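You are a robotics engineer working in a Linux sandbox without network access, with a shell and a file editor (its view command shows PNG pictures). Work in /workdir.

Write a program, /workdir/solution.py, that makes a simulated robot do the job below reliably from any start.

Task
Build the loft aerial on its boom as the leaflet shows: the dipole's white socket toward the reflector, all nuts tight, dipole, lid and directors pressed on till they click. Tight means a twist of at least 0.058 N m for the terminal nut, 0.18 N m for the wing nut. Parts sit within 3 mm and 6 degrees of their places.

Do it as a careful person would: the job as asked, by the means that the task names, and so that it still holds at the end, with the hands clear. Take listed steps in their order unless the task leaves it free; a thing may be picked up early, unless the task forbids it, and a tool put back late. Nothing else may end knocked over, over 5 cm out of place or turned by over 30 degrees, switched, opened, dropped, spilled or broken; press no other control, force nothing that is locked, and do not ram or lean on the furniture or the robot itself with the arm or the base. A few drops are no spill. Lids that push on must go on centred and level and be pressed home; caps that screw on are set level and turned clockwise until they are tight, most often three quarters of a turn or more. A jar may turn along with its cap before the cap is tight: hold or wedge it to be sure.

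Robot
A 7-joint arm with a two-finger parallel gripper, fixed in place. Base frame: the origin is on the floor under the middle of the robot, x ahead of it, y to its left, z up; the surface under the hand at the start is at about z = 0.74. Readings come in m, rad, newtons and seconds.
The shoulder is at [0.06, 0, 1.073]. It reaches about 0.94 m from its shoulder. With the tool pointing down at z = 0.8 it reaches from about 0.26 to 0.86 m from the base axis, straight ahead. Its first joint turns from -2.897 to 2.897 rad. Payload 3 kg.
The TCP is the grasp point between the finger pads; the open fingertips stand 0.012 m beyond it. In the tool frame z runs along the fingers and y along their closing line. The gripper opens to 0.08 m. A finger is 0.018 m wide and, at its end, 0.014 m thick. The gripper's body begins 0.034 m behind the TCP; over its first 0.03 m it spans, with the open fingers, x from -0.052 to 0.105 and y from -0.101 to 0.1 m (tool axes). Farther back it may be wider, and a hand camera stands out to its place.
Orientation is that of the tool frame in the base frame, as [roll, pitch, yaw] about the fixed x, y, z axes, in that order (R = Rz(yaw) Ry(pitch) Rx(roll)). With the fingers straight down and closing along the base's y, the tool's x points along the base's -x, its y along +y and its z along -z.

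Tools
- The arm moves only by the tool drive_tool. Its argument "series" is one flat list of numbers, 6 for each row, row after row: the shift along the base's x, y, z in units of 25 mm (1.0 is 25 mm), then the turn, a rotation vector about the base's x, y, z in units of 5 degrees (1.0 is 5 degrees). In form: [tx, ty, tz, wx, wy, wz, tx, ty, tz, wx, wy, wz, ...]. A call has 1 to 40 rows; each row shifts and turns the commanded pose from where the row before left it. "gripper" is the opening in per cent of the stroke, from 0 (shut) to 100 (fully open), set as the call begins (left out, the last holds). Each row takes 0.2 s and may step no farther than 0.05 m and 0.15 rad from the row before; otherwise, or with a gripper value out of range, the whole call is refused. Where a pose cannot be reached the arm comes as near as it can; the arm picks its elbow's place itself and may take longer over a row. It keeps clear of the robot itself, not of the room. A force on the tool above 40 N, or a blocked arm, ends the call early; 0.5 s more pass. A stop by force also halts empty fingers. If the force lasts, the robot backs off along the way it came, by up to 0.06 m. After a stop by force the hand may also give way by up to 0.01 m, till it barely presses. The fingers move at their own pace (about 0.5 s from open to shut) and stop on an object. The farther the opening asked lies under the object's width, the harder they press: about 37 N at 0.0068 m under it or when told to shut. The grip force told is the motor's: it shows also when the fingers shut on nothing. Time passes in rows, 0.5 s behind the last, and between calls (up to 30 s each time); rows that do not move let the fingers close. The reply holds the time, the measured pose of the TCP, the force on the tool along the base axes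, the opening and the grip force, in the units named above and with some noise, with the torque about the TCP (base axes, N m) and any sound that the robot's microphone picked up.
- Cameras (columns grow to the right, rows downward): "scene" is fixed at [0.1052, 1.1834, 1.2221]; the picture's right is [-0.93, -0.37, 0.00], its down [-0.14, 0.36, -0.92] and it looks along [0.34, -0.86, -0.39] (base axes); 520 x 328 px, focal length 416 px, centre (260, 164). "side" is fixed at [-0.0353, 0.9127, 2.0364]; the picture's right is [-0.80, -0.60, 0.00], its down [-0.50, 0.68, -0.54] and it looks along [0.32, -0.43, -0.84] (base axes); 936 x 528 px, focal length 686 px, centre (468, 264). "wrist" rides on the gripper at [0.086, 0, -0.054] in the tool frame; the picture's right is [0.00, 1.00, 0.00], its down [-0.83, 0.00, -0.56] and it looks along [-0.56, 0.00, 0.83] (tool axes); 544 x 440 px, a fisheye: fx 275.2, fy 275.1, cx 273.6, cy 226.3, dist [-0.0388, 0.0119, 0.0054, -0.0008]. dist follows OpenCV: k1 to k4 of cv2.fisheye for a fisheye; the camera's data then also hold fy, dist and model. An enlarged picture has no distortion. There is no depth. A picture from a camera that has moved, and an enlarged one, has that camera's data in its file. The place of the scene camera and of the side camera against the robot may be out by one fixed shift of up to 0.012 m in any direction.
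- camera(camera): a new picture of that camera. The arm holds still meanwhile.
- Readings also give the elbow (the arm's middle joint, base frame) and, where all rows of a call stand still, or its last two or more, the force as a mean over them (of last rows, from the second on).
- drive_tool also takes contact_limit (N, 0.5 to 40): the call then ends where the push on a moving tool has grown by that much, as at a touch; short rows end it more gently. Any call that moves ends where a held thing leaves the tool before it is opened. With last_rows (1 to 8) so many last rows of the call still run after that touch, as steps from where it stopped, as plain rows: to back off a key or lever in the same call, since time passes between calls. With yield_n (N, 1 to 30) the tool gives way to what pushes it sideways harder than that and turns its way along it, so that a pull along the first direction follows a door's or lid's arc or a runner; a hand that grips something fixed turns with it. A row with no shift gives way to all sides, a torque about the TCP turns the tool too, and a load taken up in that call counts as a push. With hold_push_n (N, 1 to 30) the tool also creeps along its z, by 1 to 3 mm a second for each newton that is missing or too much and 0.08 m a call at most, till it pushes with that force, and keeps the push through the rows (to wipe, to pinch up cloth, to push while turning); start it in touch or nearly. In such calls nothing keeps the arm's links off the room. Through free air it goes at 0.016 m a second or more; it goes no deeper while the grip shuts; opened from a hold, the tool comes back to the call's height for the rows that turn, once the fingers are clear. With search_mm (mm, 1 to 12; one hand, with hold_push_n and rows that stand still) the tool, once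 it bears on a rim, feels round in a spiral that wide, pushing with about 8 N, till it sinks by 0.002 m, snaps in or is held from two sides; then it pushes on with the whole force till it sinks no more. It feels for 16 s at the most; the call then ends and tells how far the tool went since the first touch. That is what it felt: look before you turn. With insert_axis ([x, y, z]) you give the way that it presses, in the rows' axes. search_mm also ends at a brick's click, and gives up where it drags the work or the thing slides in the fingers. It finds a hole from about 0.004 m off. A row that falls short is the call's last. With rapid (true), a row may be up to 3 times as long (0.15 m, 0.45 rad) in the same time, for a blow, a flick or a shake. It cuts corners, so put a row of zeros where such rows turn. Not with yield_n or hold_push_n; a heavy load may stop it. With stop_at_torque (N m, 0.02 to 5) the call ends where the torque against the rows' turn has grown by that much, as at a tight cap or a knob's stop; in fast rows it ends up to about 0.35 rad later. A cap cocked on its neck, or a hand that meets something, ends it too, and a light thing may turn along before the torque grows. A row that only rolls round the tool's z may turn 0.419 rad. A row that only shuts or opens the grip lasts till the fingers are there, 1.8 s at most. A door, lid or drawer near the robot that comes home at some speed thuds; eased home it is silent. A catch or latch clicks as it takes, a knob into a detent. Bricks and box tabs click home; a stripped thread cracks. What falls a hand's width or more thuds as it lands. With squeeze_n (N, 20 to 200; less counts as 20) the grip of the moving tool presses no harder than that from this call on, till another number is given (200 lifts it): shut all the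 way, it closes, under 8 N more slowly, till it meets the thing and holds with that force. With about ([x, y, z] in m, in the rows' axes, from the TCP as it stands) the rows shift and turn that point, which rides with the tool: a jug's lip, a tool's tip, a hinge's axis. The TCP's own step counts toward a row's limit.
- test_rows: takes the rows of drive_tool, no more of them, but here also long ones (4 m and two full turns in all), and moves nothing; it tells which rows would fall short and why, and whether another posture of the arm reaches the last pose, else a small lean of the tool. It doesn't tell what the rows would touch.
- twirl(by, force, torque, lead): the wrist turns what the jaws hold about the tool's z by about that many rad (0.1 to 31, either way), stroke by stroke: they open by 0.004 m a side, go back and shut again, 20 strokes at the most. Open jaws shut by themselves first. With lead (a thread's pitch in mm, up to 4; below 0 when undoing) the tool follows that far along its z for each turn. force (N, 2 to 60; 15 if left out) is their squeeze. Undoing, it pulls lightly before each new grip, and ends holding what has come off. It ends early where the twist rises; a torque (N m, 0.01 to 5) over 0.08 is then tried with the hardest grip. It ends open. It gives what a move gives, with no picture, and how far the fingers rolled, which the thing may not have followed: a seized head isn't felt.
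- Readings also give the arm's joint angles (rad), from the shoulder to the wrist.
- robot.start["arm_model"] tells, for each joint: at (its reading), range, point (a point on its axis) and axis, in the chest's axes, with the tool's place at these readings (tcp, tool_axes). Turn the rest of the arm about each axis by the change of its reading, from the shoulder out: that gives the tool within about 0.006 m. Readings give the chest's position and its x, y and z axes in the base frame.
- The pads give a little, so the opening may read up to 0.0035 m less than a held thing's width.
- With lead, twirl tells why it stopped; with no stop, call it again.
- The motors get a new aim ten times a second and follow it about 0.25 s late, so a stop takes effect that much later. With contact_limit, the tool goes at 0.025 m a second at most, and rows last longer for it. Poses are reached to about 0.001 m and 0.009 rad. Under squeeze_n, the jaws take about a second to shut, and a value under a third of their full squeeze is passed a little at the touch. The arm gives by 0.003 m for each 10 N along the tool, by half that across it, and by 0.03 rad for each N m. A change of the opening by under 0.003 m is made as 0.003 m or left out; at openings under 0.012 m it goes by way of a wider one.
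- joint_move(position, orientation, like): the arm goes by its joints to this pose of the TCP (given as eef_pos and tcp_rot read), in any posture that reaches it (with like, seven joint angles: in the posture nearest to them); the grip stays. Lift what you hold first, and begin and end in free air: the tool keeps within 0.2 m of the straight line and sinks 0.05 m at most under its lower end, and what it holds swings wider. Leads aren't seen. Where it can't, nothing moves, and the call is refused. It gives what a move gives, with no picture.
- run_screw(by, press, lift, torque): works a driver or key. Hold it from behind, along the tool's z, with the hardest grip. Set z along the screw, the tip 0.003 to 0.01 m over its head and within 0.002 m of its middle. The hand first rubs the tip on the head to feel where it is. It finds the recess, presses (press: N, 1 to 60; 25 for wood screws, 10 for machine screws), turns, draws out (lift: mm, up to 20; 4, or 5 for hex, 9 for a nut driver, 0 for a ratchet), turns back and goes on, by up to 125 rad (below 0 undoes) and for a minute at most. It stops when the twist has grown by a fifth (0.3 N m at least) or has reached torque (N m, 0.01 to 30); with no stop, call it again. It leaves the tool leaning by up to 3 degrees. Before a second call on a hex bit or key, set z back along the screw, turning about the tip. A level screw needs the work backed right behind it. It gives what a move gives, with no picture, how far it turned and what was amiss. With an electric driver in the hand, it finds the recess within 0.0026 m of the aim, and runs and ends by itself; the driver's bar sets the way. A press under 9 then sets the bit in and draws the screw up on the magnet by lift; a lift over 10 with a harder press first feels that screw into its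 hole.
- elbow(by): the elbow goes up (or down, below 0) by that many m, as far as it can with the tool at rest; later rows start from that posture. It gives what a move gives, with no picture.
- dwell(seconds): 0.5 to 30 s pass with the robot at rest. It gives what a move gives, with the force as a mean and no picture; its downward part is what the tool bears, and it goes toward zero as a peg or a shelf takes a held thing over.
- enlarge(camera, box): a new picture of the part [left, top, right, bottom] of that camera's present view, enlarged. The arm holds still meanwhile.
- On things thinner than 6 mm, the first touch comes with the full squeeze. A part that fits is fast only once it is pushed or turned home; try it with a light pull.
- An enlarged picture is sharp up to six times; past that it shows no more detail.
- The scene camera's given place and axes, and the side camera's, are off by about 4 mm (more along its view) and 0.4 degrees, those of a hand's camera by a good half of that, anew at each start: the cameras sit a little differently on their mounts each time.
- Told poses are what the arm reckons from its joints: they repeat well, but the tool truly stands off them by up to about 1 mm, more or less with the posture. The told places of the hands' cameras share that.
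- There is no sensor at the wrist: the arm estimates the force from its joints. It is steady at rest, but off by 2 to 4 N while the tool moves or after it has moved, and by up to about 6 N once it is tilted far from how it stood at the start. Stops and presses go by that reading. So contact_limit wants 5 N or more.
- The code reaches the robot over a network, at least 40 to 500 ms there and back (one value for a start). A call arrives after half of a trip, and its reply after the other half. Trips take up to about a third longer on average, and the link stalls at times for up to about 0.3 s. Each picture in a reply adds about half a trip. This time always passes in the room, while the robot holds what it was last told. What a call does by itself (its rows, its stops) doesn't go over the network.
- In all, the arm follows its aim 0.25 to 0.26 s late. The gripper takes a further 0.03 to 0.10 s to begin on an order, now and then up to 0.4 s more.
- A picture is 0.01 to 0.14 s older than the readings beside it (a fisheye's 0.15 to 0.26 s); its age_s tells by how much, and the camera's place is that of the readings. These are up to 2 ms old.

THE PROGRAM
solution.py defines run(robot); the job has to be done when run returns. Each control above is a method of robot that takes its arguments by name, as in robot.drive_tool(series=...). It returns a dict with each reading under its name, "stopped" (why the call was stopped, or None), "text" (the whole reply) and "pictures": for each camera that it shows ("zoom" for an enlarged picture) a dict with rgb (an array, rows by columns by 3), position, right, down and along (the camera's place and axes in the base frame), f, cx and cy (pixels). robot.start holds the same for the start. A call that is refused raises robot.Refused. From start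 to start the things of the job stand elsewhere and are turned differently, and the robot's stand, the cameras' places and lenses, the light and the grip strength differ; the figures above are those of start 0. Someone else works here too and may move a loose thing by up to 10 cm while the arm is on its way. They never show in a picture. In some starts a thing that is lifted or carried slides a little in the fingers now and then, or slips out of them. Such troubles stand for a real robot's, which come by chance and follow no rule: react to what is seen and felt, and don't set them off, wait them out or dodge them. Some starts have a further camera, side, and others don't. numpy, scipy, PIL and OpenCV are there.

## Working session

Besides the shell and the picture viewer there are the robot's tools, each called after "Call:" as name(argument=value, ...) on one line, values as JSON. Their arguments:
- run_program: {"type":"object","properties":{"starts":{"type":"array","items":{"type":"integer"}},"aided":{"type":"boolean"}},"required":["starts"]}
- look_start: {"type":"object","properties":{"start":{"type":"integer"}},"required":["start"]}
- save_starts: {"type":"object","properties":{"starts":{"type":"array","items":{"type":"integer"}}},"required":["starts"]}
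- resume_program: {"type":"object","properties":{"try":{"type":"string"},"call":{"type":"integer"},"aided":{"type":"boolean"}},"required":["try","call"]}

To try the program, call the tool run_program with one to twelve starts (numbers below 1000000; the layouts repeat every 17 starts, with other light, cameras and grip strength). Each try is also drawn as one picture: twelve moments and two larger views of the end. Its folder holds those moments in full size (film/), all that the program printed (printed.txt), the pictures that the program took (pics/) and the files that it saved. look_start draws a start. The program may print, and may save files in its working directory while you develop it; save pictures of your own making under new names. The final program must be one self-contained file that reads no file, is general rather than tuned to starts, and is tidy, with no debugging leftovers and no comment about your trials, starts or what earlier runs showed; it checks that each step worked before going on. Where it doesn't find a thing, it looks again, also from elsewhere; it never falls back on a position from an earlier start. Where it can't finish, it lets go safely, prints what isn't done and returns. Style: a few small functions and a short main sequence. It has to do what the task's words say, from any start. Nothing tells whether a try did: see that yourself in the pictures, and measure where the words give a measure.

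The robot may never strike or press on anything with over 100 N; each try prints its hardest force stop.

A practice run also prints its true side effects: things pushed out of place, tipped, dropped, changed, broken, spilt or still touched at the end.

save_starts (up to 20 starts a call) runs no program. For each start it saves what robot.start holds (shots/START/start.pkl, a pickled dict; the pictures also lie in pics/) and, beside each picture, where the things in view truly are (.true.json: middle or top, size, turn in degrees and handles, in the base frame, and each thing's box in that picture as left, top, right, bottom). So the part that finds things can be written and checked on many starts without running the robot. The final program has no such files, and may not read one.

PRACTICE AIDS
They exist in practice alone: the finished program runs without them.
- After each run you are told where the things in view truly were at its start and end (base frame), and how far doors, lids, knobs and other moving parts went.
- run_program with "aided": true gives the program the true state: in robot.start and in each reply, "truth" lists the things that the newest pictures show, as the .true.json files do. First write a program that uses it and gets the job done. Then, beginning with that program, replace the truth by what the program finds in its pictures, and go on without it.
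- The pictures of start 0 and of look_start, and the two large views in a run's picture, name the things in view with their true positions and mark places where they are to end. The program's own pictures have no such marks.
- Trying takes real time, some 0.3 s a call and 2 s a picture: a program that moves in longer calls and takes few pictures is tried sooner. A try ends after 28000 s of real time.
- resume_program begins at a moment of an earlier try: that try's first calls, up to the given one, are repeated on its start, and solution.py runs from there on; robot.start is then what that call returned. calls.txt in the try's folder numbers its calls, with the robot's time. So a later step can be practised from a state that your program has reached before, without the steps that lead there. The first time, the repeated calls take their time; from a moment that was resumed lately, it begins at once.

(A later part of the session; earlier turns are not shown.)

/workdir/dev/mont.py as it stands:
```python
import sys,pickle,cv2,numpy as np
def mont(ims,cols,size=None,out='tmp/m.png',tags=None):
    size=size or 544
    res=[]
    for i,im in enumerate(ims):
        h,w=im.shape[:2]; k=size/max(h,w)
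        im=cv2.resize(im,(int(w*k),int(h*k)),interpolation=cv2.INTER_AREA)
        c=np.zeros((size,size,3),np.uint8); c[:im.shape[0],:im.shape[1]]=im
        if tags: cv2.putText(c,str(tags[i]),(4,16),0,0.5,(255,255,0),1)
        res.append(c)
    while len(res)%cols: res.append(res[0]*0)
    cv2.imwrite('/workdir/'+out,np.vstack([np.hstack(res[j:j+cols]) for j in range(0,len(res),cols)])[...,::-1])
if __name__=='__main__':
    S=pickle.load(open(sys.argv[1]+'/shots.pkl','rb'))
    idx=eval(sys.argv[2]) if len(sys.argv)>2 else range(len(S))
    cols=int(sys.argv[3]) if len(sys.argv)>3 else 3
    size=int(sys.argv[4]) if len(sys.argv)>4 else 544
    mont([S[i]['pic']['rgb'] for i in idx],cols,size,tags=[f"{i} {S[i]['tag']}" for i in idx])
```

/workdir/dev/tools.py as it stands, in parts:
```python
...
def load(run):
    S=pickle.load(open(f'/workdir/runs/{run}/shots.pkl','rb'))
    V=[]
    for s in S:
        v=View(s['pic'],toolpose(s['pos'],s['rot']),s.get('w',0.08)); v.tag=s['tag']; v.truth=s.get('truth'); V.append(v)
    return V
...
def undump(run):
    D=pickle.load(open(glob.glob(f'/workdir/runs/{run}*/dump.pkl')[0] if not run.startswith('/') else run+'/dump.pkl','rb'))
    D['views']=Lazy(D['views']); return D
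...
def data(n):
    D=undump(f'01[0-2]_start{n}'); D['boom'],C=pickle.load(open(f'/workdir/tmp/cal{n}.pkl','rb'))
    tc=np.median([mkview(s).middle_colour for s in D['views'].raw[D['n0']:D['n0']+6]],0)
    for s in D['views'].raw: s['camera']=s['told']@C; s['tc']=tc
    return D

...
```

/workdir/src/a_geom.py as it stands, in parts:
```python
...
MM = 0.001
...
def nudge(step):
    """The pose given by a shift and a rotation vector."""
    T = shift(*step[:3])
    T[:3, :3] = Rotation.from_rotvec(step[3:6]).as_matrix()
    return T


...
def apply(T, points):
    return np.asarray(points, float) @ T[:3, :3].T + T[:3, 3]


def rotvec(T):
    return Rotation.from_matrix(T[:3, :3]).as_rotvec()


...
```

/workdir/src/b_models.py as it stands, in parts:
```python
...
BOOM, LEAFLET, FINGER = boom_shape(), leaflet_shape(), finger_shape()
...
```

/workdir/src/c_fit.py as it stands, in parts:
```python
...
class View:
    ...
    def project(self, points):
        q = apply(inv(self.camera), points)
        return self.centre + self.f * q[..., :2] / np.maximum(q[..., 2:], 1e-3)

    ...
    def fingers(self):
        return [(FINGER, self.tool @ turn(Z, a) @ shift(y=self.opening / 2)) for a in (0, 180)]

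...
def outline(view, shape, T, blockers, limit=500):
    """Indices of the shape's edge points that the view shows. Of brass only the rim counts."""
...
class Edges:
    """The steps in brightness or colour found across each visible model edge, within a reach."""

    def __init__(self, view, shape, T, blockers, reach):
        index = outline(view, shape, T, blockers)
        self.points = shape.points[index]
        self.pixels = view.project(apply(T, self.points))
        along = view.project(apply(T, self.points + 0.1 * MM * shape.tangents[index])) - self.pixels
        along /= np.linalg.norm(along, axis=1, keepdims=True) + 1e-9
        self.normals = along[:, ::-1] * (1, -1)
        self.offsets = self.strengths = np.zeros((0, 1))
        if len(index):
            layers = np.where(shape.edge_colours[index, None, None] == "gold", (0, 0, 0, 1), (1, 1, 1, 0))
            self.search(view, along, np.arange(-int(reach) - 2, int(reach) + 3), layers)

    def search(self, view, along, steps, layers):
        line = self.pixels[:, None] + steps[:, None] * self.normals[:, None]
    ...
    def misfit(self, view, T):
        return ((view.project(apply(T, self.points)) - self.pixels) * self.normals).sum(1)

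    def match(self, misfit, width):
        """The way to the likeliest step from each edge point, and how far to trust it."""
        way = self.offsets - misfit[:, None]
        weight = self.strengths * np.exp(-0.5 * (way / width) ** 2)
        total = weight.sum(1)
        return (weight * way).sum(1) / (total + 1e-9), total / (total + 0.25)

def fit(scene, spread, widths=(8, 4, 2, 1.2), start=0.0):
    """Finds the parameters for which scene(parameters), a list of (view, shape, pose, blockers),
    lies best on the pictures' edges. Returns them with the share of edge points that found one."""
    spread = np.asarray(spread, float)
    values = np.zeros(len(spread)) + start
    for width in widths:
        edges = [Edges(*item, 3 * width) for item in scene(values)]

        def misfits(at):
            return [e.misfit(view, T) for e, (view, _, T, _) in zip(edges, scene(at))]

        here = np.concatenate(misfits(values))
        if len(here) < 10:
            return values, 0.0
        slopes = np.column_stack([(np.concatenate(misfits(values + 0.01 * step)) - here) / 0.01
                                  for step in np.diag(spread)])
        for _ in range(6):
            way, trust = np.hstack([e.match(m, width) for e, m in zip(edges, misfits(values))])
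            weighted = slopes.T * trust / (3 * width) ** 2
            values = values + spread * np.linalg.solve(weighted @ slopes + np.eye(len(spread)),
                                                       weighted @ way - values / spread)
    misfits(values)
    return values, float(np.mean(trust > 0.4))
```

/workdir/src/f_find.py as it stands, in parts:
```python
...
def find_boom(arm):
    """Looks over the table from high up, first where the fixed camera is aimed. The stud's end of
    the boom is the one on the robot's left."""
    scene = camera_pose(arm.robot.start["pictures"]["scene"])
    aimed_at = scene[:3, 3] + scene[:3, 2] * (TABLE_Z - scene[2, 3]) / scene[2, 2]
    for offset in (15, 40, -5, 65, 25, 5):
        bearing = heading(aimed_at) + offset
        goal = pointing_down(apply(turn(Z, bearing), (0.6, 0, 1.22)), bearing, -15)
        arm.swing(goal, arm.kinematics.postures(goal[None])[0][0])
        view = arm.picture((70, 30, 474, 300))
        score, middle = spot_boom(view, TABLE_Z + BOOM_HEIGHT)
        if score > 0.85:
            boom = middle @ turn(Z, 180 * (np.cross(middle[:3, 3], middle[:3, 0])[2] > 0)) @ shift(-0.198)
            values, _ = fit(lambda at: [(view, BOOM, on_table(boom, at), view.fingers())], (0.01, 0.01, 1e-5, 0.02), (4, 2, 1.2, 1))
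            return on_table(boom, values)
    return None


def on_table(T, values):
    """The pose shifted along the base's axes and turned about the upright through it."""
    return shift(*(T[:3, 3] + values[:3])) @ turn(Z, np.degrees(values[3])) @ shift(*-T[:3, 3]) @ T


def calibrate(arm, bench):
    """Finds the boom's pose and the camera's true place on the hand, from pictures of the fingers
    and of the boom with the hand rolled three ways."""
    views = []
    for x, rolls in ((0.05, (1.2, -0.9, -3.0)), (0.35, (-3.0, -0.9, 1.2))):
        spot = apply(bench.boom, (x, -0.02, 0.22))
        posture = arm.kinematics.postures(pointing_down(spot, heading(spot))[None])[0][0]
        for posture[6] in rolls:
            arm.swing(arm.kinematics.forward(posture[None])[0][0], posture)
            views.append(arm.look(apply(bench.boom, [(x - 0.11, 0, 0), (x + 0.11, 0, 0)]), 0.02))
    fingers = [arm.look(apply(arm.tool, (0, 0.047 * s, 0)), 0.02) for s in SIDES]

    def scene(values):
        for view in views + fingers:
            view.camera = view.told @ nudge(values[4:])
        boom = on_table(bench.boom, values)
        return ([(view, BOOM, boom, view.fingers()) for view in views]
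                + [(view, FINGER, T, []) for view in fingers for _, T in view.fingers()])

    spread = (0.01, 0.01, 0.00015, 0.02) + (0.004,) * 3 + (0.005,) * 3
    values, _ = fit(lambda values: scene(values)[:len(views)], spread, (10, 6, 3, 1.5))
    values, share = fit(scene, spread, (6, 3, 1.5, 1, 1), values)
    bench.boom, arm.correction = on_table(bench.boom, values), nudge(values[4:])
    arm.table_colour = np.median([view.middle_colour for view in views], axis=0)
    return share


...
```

View /workdir/tmp/m.png

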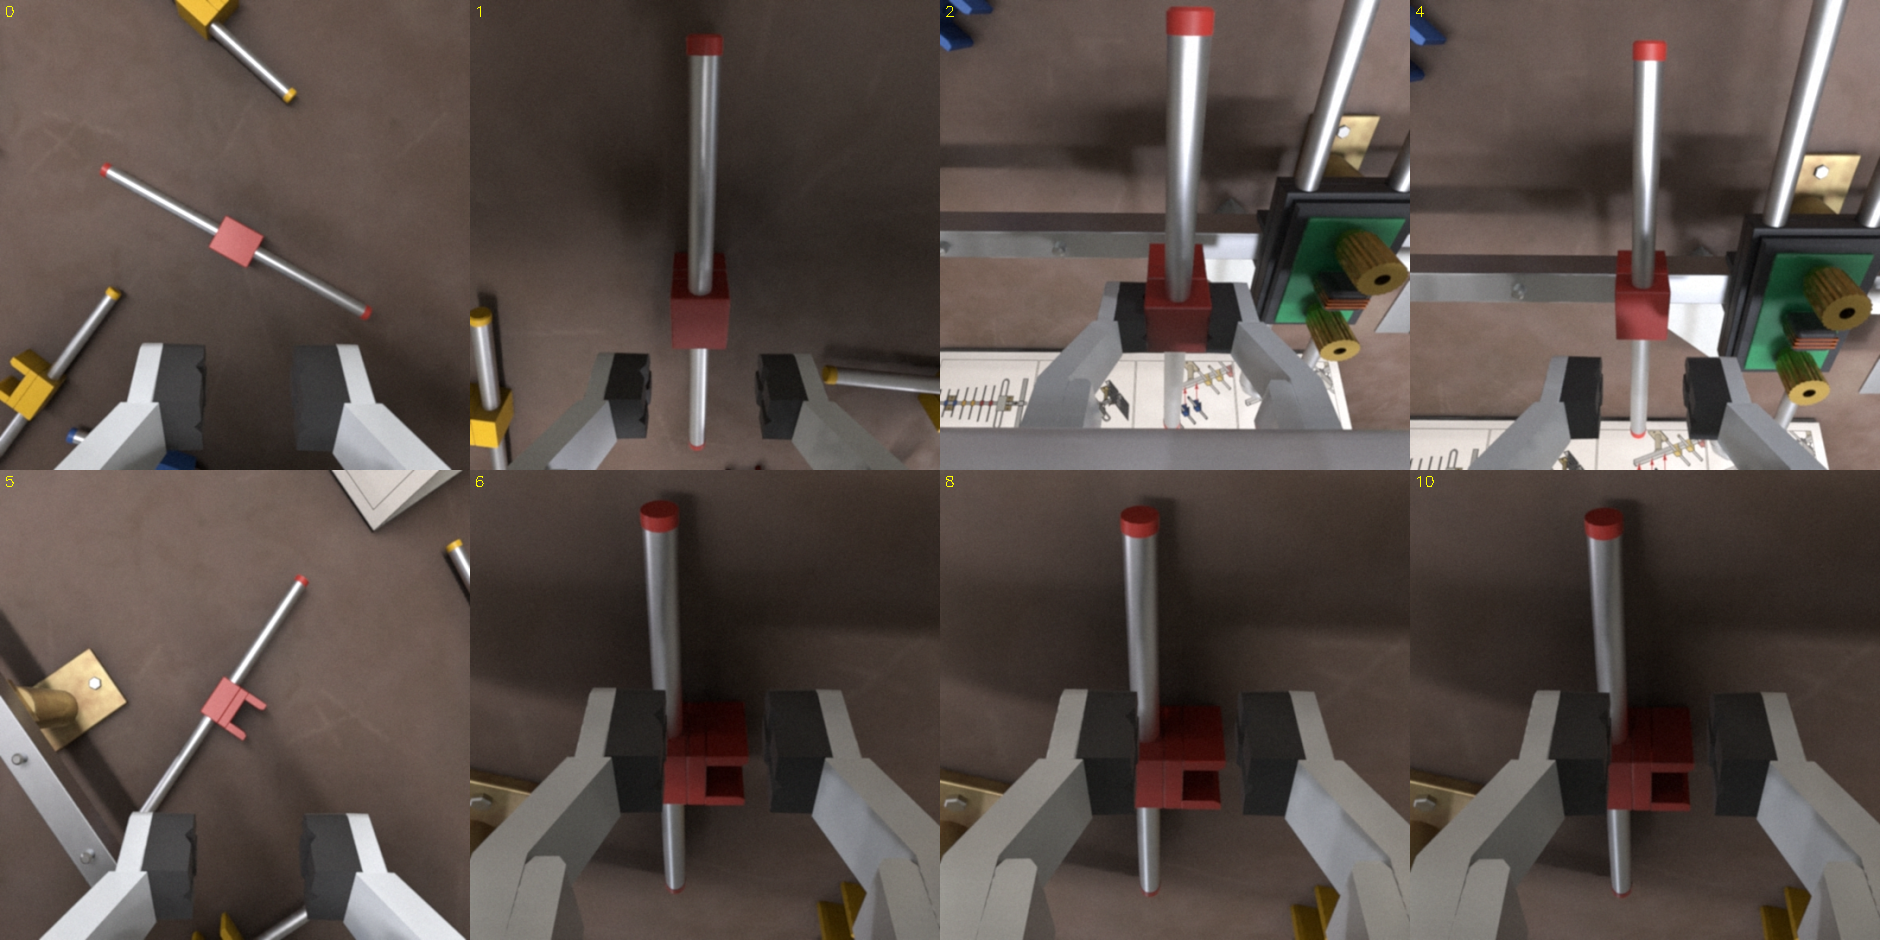

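```bash
cd /workdir && cat dev/e6.py | head -60; cat dev/t_close.py; python3 - <<'E'
exec(open('/workdir/dev/tools.py').read())
D=data(205); print(D.keys(), D['n0'], len(D['views']), [(i,s['tag']) for i,s in enumerate(D['views'].raw)][:40])
mont([v.rgb for v in D['views'][:D['n0']+6]],5,380,tags=range(99))
E
```

```text
def run(robot):
    arm = Arm(watch(robot))
    try:
        boom, view = find_boom(arm)
        values, share = fit(lambda p: [(view, BOOM, on_table(boom, p), view.fingers())], (0.01, 0.01, 0.002, 0.02), (4, 2, 1.2, 1))
        bench = Bench(on_table(boom, values))
        share = calibrate(arm, bench)
        bench.leaflet = bench.table @ shift(0.21, 0.15) @ turn(Z, 90)
        B = bench.boom; yaw = heading(B[:3, 0])
        # pad reach: shut on the boom with little overlap
        q = pointing_down(apply(B, (0.265, 0, 0.04)), yaw)
        arm.grip(0.03)
        travel(arm, Room(bench), q, arm.kinematics.postures(q[None])[0][0])
        for z in (12.5, 11, 10, 9, 8, 6, 3):
            arm.settle(pointing_down(apply(B, (0.265, 0, z * MM)), yaw)); arm.grip(0)
            log('PAD', apply(inv(B), arm.tool[:3, 3]) * 1000, arm.opening, arm.reading['contact_force']); arm.grip(0.03)
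        arm.move(q); arm.grip(0)
        # outer profile of the finger against the boom's top edge
        for h in (0, 10, 16, 22, 28, 31):
            arm.move(pointing_down(apply(B, (0.265, -0.05, 0.04)), yaw), pointing_down(apply(B, (0.265, -0.05, -h * MM)), yaw), contact_limit=8)
            y0 = -(7.3 + 14 + max(0, h - 5) * 0.9 + 4)
            arm.move(pointing_down(apply(B, (0.265, max(y0, -46) * MM, -h * MM)), yaw), rest=3, contact_limit=8); f0 = np.array(arm.reading['contact_force'])
            for k in range(22):
                arm.move(shift(*B[:3, 1] * MM) @ arm.aim, rest=2)
                f = B[:3, :3].T @ (arm.reading['contact_force'] - f0)
                if np.linalg.norm(f) > 7: break
            p = apply(inv(B), arm.tool[:3, 3]) * 1000
            log('PROF', h, p, 'outer', -p[1] - 7.3 - arm.opening * 500, f)
            arm.move(pointing_down(apply(B, (0.265, -0.05, -h * MM)), yaw))
        # the body's underside
        arm.move(pointing_down(apply(B, (0.265, -0.06, -0.028)), yaw), rest=3); f0 = np.array(arm.reading['contact_force'])
        for k in range(14):
            arm.move(shift(z=-MM) @ arm.aim, rest=2)
            f = B[:3, :3].T @ (arm.reading['contact_force'] - f0)
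            if np.linalg.norm(f) > 7: break
        log('BODY', apply(inv(B), arm.tool[:3, 3]) * 1000, f)
        arm.move(pointing_down(apply(B, (0.265, -0.06, 0.04)), yaw))
    except Exception:
        log(traceback.format_exc())
exec(open('/workdir/dev/tools.py').read())
R={};ims=[];tags=[]
for n in eval(sys.argv[1]):
    D=data(n); V=D['views']; bench=Bench(D['boom'])
    for i in range(D['n1']+6,len(V)):
        v=V[i]; x=v.tag; kind=KIND[x['name']]; t=time.time()
        s=search(v,v.uncovered(bench.things()+v.hand()),bench.table,kind,np.array(x['centre'])+[0.004,-0.005,0],0.015)
        T,share=refine([v],kind,s.pose,bench.things())
        d,tilt=err(kind,T,x); d0,_=err(kind,s.pose,x)
        ax=T[:3,0] if kind in(WING_NUT,TERMINAL_NUT) else np.cross(T[:3,1],Z)
        dy=(heading(ax)-x['yaw']+90)%180-90
        if kind is TERMINAL_NUT and tilt<45: dy=0
        R.setdefault(kind.name,[]).append([s.quality,s.in_sight,share,np.hypot(*d0[:2]),np.hypot(*d[:2]),abs(dy),time.time()-t])
        if np.hypot(*d[:2])>2.2 or abs(tilt-x['tilt'])>25 or abs(dy)>4 or s.quality<0.35 or share<0.5:
            print(n,i,kind.name,round(s.quality,2),round(s.in_sight,2),round(share,2),d.round(1),round(tilt),x['tilt'],round(dy,1))
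            c=v.project(apply(T,kind.middle)).astype(int); r=int(kind.radius*v.f/0.2*1.1)+20
            ims.append(draw(v,[(kind.shape,T,[])],k=2)[max(0,2*(c[1]-r)):2*(c[1]+r),max(0,2*(c[0]-r)):2*(c[0]+r)]); tags.append(f'{n} {i}')
print('quality insight share d0 d dyaw time: min / median / max')
for k,a in R.items(): print(k.ljust(16),np.min(a,0).round(2)[:3],np.median(a,0).round(2),np.max(a,0).round(1)[3:])
if ims: mont(ims[:18],6,320,tags=tags)
dict_keys(['views', 'touch', 'truth', 'boom', 'correction', 'n0', 'n1', 'b0', 'start']) 1 29 [(0, ''), (1, ''), (2, ''), (3, ''), (4, ''), (5, ''), (6, ''), (7, ''), (8, ''), (9, ''), (10, ''), (11, ''), (12, ''), (13, ''), (14, ''), (15, {'name': 'short director', 'centre': [0.63, 0.173, 0.75], 'size': [0.02, 0.13, 0.029], 'yaw': 62.0, 'tilt': 90, 'foot_top_z': [0.74, 0.76]}), (16, {'name': 'long director', 'centre': [0.695, 0.308, 0.754], 'size': [0.02, 0.17, 0.029], 'yaw': 51.0, 'tilt': 0, 'foot_top_z': [0.74, 0.769]}), (17, {'name': 'short director', 'centre': [0.468, 0.114, 0.754], 'size': [0.02, 0.13, 0.029], 'yaw': 60.0, 'tilt': 0, 'foot_top_z': [0.74, 0.769]}), (18, {'name': 'medium director', 'centre': [0.559, 0.245, 0.75], 'size': [0.02, 0.15, 0.029], 'yaw': -46.0, 'tilt': 90, 'foot_top_z': [0.74, 0.76]}), (19, {'name': 'medium director', 'centre': [0.702, 0.45, 0.75], 'size': [0.02, 0.15, 0.029], 'yaw': -142.0, 'tilt': 90, 'foot_top_z': [0.74, 0.76]}), (20, {'name': 'terminal nut', 'centre': [0.378, 0.212, 0.747], 'size': [0.014, 0.013, 0.018], 'yaw': -96.0, 'tilt': 90, 'foot_top_z': [0.74, 0.753]}), (21, {'name': 'long director', 'centre': [0.54, 0.386, 0.75], 'size': [0.02, 0.17, 0.029], 'yaw': 156.0, 'tilt': 90, 'foot_top_z': [0.74, 0.76]}), (22, {'name': 'terminal nut', 'centre': [0.289, 0.267, 0.747], 'size': [0.014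, 0.013, 0.018], 'yaw': 10.0, 'tilt': 90, 'foot_top_z': [0.74, 0.753]}), (23, {'name': 'short director', 'centre': [0.295, 0.388, 0.75], 'size': [0.02, 0.13, 0.029], 'yaw': -90.0, 'tilt': 90, 'foot_top_z': [0.74, 0.76]}), (24, {'name': 'matching board', 'centre': [0.354, 0.511, 0.747], 'size': [0.032, 0.056, 0.014], 'yaw': -43.0, 'tilt': 0, 'foot_top_z': [0.74, 0.754]}), (25, {'name': 'junction lid', 'centre': [0.289, 0.61, 0.755], 'size': [0.048, 0.07, 0.03], 'yaw': -176.0, 'tilt': 0, 'foot_top_z': [0.74, 0.77]}), (26, {'name': 'wing nut', 'centre': [0.101, 0.451, 0.747], 'size': [0.034, 0.014, 0.018], 'yaw': 52.0, 'tilt': 90, 'foot_top_z': [0.74, 0.754]}), (27, {'name': 'folded dipole', 'centre': [0.166, 0.715, 0.758], 'size': [0.062, 0.244, 0.036], 'yaw': 126.0, 'tilt': 0, 'foot_top_z': [0.74, 0.775]}), (28, {'name': 'reflector screen', 'centre': [0.107, 0.833, 0.785], 'size': [0.062, 0.24, 0.09], 'yaw': 136.0, 'tilt': 0, 'foot_top_z': [0.74, 0.83]})]
```

View /workdir/tmp/m.png

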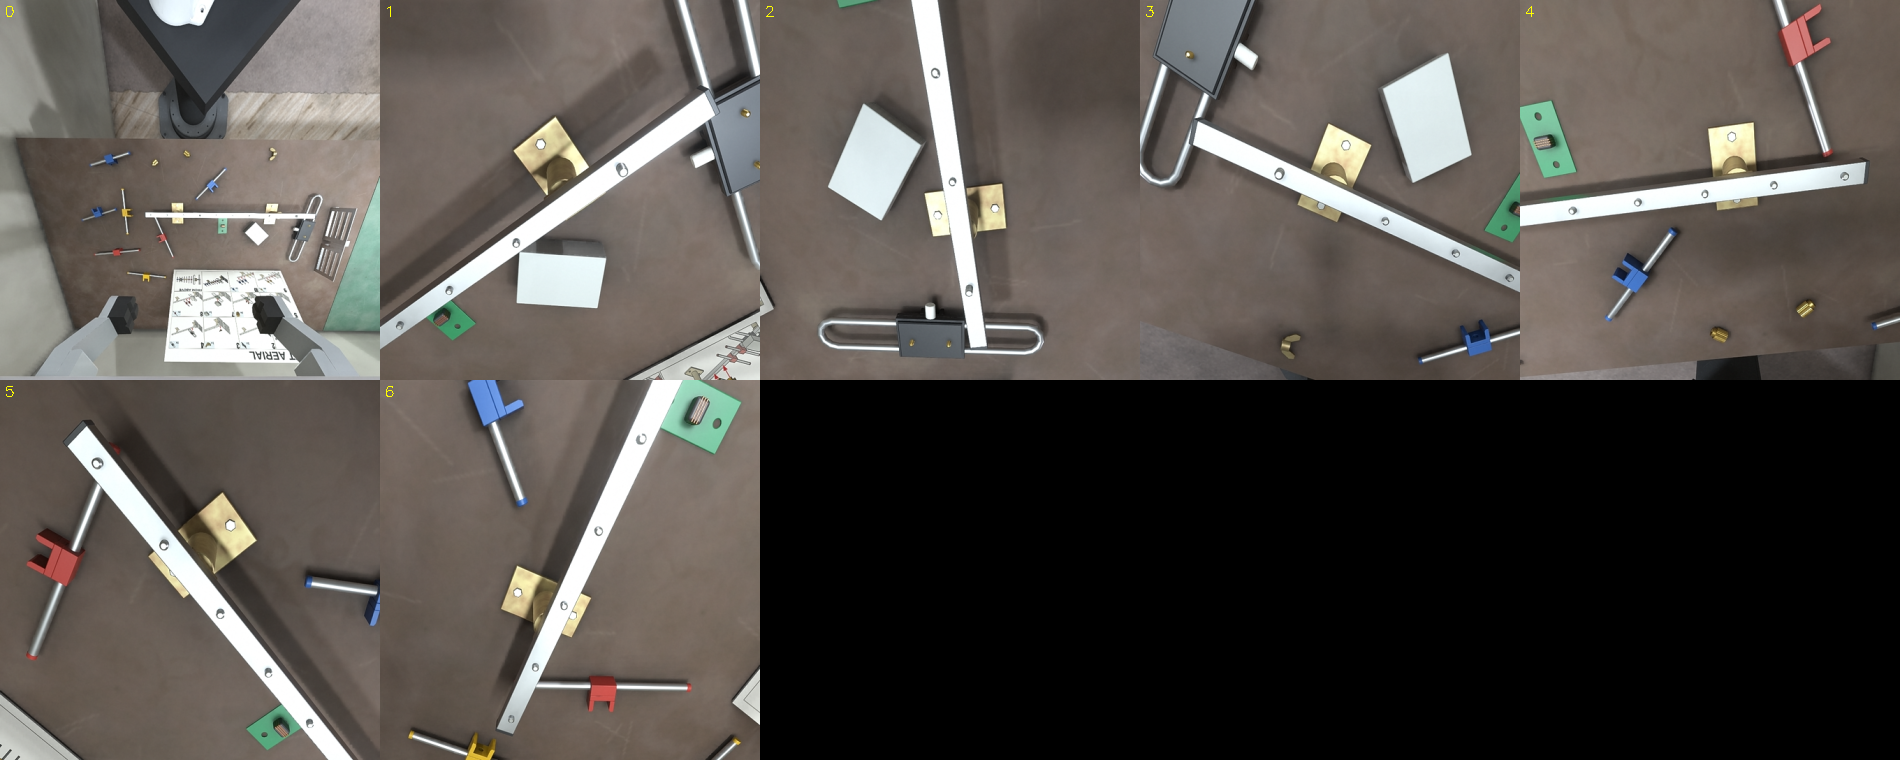

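```bash
cd /workdir && sed -n 1,60p dev/e5.py | grep -n -A14 "n1" | head -40; python3 - <<'E'
exec(open('/workdir/dev/tools.py').read())
ims=[]
for n in (204,211):
    D=data(n); print(D['n1'])
    ims+=[v.rgb for v in D['views'][D['n1']:D['n1']+6]]
mont(ims,6,310,tags=range(99))
E
```

```text
14:        n1 = len(VIEWS)
15-        for x, s in ((-0.22, -0.35), (-0.22, 0.3), (0.18, 0.3), (0.18, -0.35), (0.58, -0.35), (0.58, 0.3)):
16-            target = apply(bench.table, (x, 0.0, 0)); room = Room(bench)
17-            vp = viewpoint(arm, room, target, 0.42, bench.boom[:3, :3] @ (0, s, 1))
18-            if vp is None: log('no viewpoint', x, s); continue
19-            travel(arm, room, *vp)
20-            arm.look(apply(bench.table, box((x - 0.2, x + 0.2), (-0.2, 0.27), (0,))), 0.0)
21-        rng = np.random.default_rng(int(abs(robot.start['eef_pos'][0]) * 1e4))
22-        for x in sorted(TRUTH.values(), key=lambda x: -apply(inv(bench.boom), x['centre'])[0]):
23-            if x['name'].split()[-1] not in ('dipole', 'lid', 'director', 'board', 'screen', 'nut'): continue
24-            target = np.array(x['centre']); room = Room(bench); big = max(x['size']) > 0.2
25-            vp = viewpoint(arm, room, target, 0.28 if big else 0.2, (0, 0, 1), [(BOOM, bench.boom)])
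26-            if vp is None: log('no viewpoint', x); continue
27-            travel(arm, room, *vp)
28-            v = arm.look(target, 0.14 if big else 0.085); v.tag = x
--
39:        dump(touch=TOUCH, truth=list(TRUTH.values()), boom=bench.boom, correction=arm.correction, n0=n0, n1=n1, b0=b0, start={k: v for k, v in robot.start.items() if k != 'pictures'})
40-    except Exception:
41-        log(traceback.format_exc()); dump()
9
9
```

View /workdir/tmp/m.png

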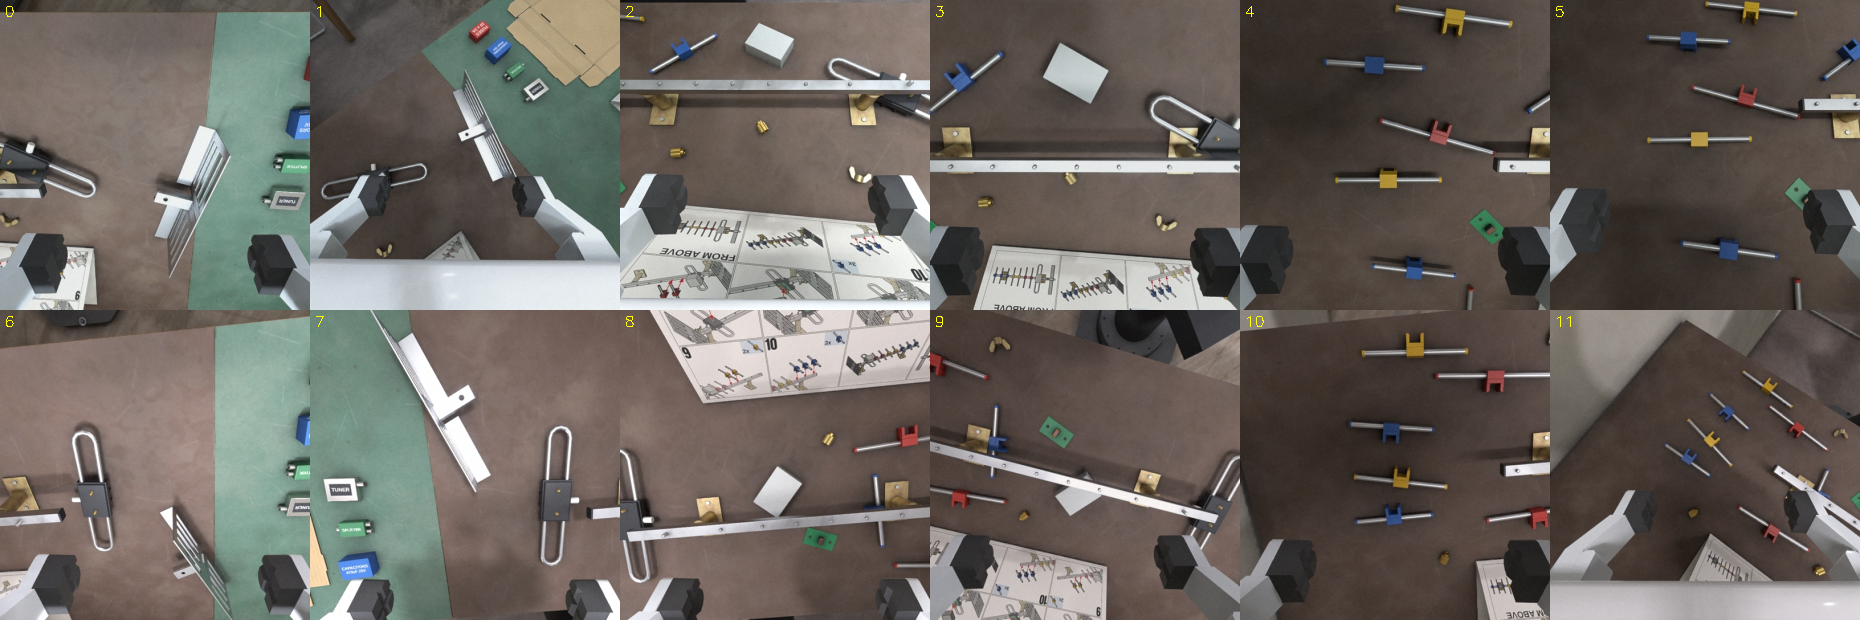

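```bash
cd /workdir && cp -r src tmp/src_v1 && python3 - <<'E'
import re
def sub(path, old, new, count=1):
    s=open(path).read(); assert old in s, (path, old); open(path,'w').write(s.replace(old,new,count))
# ---- edge search widths in metres
sub('src/c_fit.py','''    """The steps in brightness or colour found across each visible model edge, within a reach."""

    def __init__(self, view, shape, T, blockers, reach):
        index = outline(view, shape, T, blockers)
''','''    """The steps in brightness or colour found across each visible model edge, within three widths."""

    def __init__(self, view, shape, T, blockers, width):
        index = outline(view, shape, T, blockers)
''')
sub('src/c_fit.py','''        self.offsets = self.strengths = np.zeros((0, 1))
        if len(index):
''','''        self.offsets = self.strengths = np.zeros((0, 1))
        self.width = 1.0
        if len(index):
            self.width = max(1.0, width * view.f / np.median(np.linalg.norm(apply(T, self.points) - view.eye, axis=1)))
            reach = int(3 * self.width) + 2
''')
sub('src/c_fit.py','np.arange(-int(reach) - 2, int(reach) + 3)','np.arange(-reach, reach + 1)')
sub('src/c_fit.py','''        return ((view.project(apply(T, self.points)) - self.pixels) * self.normals).sum(1)

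    def match(self, misfit, width):
        """The way to the likeliest step from each edge point, and how far to trust it."""
        way = self.offsets - misfit[:, None]
        weight = self.strengths * np.exp(-0.5 * (way / width) ** 2)
''','''        """How far each edge point has moved across its edge, in widths."""
        return ((view.project(apply(T, self.points)) - self.pixels) * self.normals).sum(1) / self.width

    def match(self, misfit):
        """The way to the likeliest step from each edge point, and how far to trust it."""
        way = self.offsets / self.width - misfit[:, None]
        weight = self.strengths * np.exp(-0.5 * way ** 2)
''')
sub('src/c_fit.py','def fit(scene, spread, widths=(8, 4, 2, 1.2), start=0.0):','def fit(scene, spread, widths, start=0.0):')
sub('src/c_fit.py','''    lies best on the pictures' edges. Returns them with the share of edge points that found one."""''','''    lies best on the pictures' edges, looking for them within ever smaller widths (mm). Returns them
    with the share of edge points that found an edge."""''')
sub('src/c_fit.py','Edges(*item, 3 * width)','Edges(*item, width * MM)')
sub('src/c_fit.py','e.match(m, width)','e.match(m)')
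sub('src/c_fit.py','slopes.T * trust / (3 * width) ** 2','slopes.T * trust / 9')
sub('src/c_fit.py','''    misfits(values)
    return values''','''    return values''')
sub('src/f_find.py','(0.01, 0.01, 1e-5, 0.02), (4, 2, 1.2, 1))','(0.01, 0.01, 1e-5, 0.02), (8, 4, 2, 1))')
sub('src/f_find.py','spread, (10, 6, 3, 1.5))','spread, (5, 3, 1.5, 0.7))')
sub('src/f_find.py','spread, (6, 3, 1.5, 1, 1), values)','spread, (1.5, 0.7, 0.3, 0.15, 0.1), values)')
sub('src/f_find.py','''    bench.boom, arm.correction = on_table(bench.boom, values), nudge(values[4:])''','''    bench.boom, arm.correction = on_table(bench.boom, values), nudge(values[4:])''')
E
cat dev/recal.py; python3 - <<'E'
exec(open('/workdir/dev/tools.py').read())
# compare calibration with the new widths against the stored one
for n in range(204,221,2):
    D=undump(f'01[0-2]_start{n}'); boom0,C0=pickle.load(open(f'/workdir/tmp/cal{n}.pkl','rb'))
    V=D['views'][D['n0']:D['n0']+8]; views,fingers=V[:6],V[6:]
    b0=D['b0'].copy(); b0[2,3]=0.8204
    def scene(values):
        for view in V: view.camera = view.told @ nudge(values[4:])
        boom = on_table(b0, values)
        return ([(view, BOOM, boom, view.fingers()) for view in views] + [(view, FINGER, T, []) for view in fingers for _, T in view.fingers()])
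    spread = (0.01, 0.01, 0.00015, 0.02) + (0.004,) * 3 + (0.005,) * 3
    t=time.time()
    values, _ = fit(lambda values: scene(values)[:len(views)], spread, (5, 3, 1.5, 0.7))
    values, share = fit(scene, spread, (1.5, 0.7, 0.3, 0.15, 0.1), values)
    print(n, round(share,2), (values[4:7]*1000).round(1), ((values[4:7]-C0[:3,3])*1000).round(2), ((values[7:]-rotvec(C0))*1000).round(1), ((on_table(b0,values)-boom0)[:3,3]*1000).round(2), round(time.time()-t,1))
E
```

```text
exec(open('/workdir/dev/tools.py').read())
for n in range(204,221):
    D=undump(f'01?_start{n}'); V=D['views']; n0=D['n0']; B=D['b0'].copy(); B[2,3]=0.8204
    views=V[n0:n0+6]; fingers=V[n0+6:n0+8]
    def scene(p):
        for v in views+fingers: v.camera=v.told@nudge(p[4:10])
        boom=on_table(B,p)
        return [(v,BOOM,boom,v.fingers()) for v in views]+[(v,FINGER,T,[]) for v in fingers for _,T in v.fingers()]
    spread = (0.01, 0.01, 0.00015, 0.02) + (0.004,) * 3 + (0.005,) * 3
    p,_=fit(lambda p:scene(p)[:6],spread,(10,6,3,1.5)); p,s=fit(scene,spread,(6,3,1.5,1,1),p)
    print(n,round(s,2),round(p[2]*1000,2),end='; ')
    pickle.dump((on_table(B,p),nudge(p[4:])),open(f'tmp/cal{n}.pkl','wb'))
204 0.9 [-0.8  3.2 -6.3] [ 0.01 -0.02 -0.01] [ 0.1  0.  -0. ] [-0.01 -0.01 -0.02] 0.4
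206 0.83 [-0.9  0.9  1.2] [ 0.05 -0.01 -0.01] [ 0.  -0.3  0.1] [-0.04 -0.06 -0.01] 0.5
208 0.85 [0.5 2.7 1.3] [-0.04 -0.03  0.01] [-0.2  0.2 -0.5] [-0.05 -0.04  0.  ] 0.5
210 0.87 [ 1.1  1.2 -4.3] [-0.   -0.02 -0.01] [-0.1  0.1 -0.1] [ 0.   -0.01 -0.02] 0.5
212 0.89 [-1.6 -0.1 -6.7] [ 0.07 -0.02 -0.01] [-0.1 -0.3  0.4] [-0.   -0.02 -0.01] 0.4
214 0.87 [0.6 1.2 0.8] [ 0.03 -0.05  0.03] [-0.1 -0.1  0. ] [ 0.01 -0.05 -0.01] 0.5
216 0.87 [-0.4  6.2 -3.4] [ 0.02 -0.02 -0.02] [-0.1 -0.1 -0. ] [ 0.06 -0.06  0.01] 0.4
218 0.88 [ 1.8  3.  -0.3] [ 0.05 -0.01 -0.01] [-0.  -0.3  0.1] [-0.02 -0.04 -0.02] 0.5
220 0.88 [-0.9  0.2 -5.5] [ 0.01 -0.02 -0.01] [-0.1  0.1  0.1] [ 0.02 -0.06 -0.04] 0.5
```

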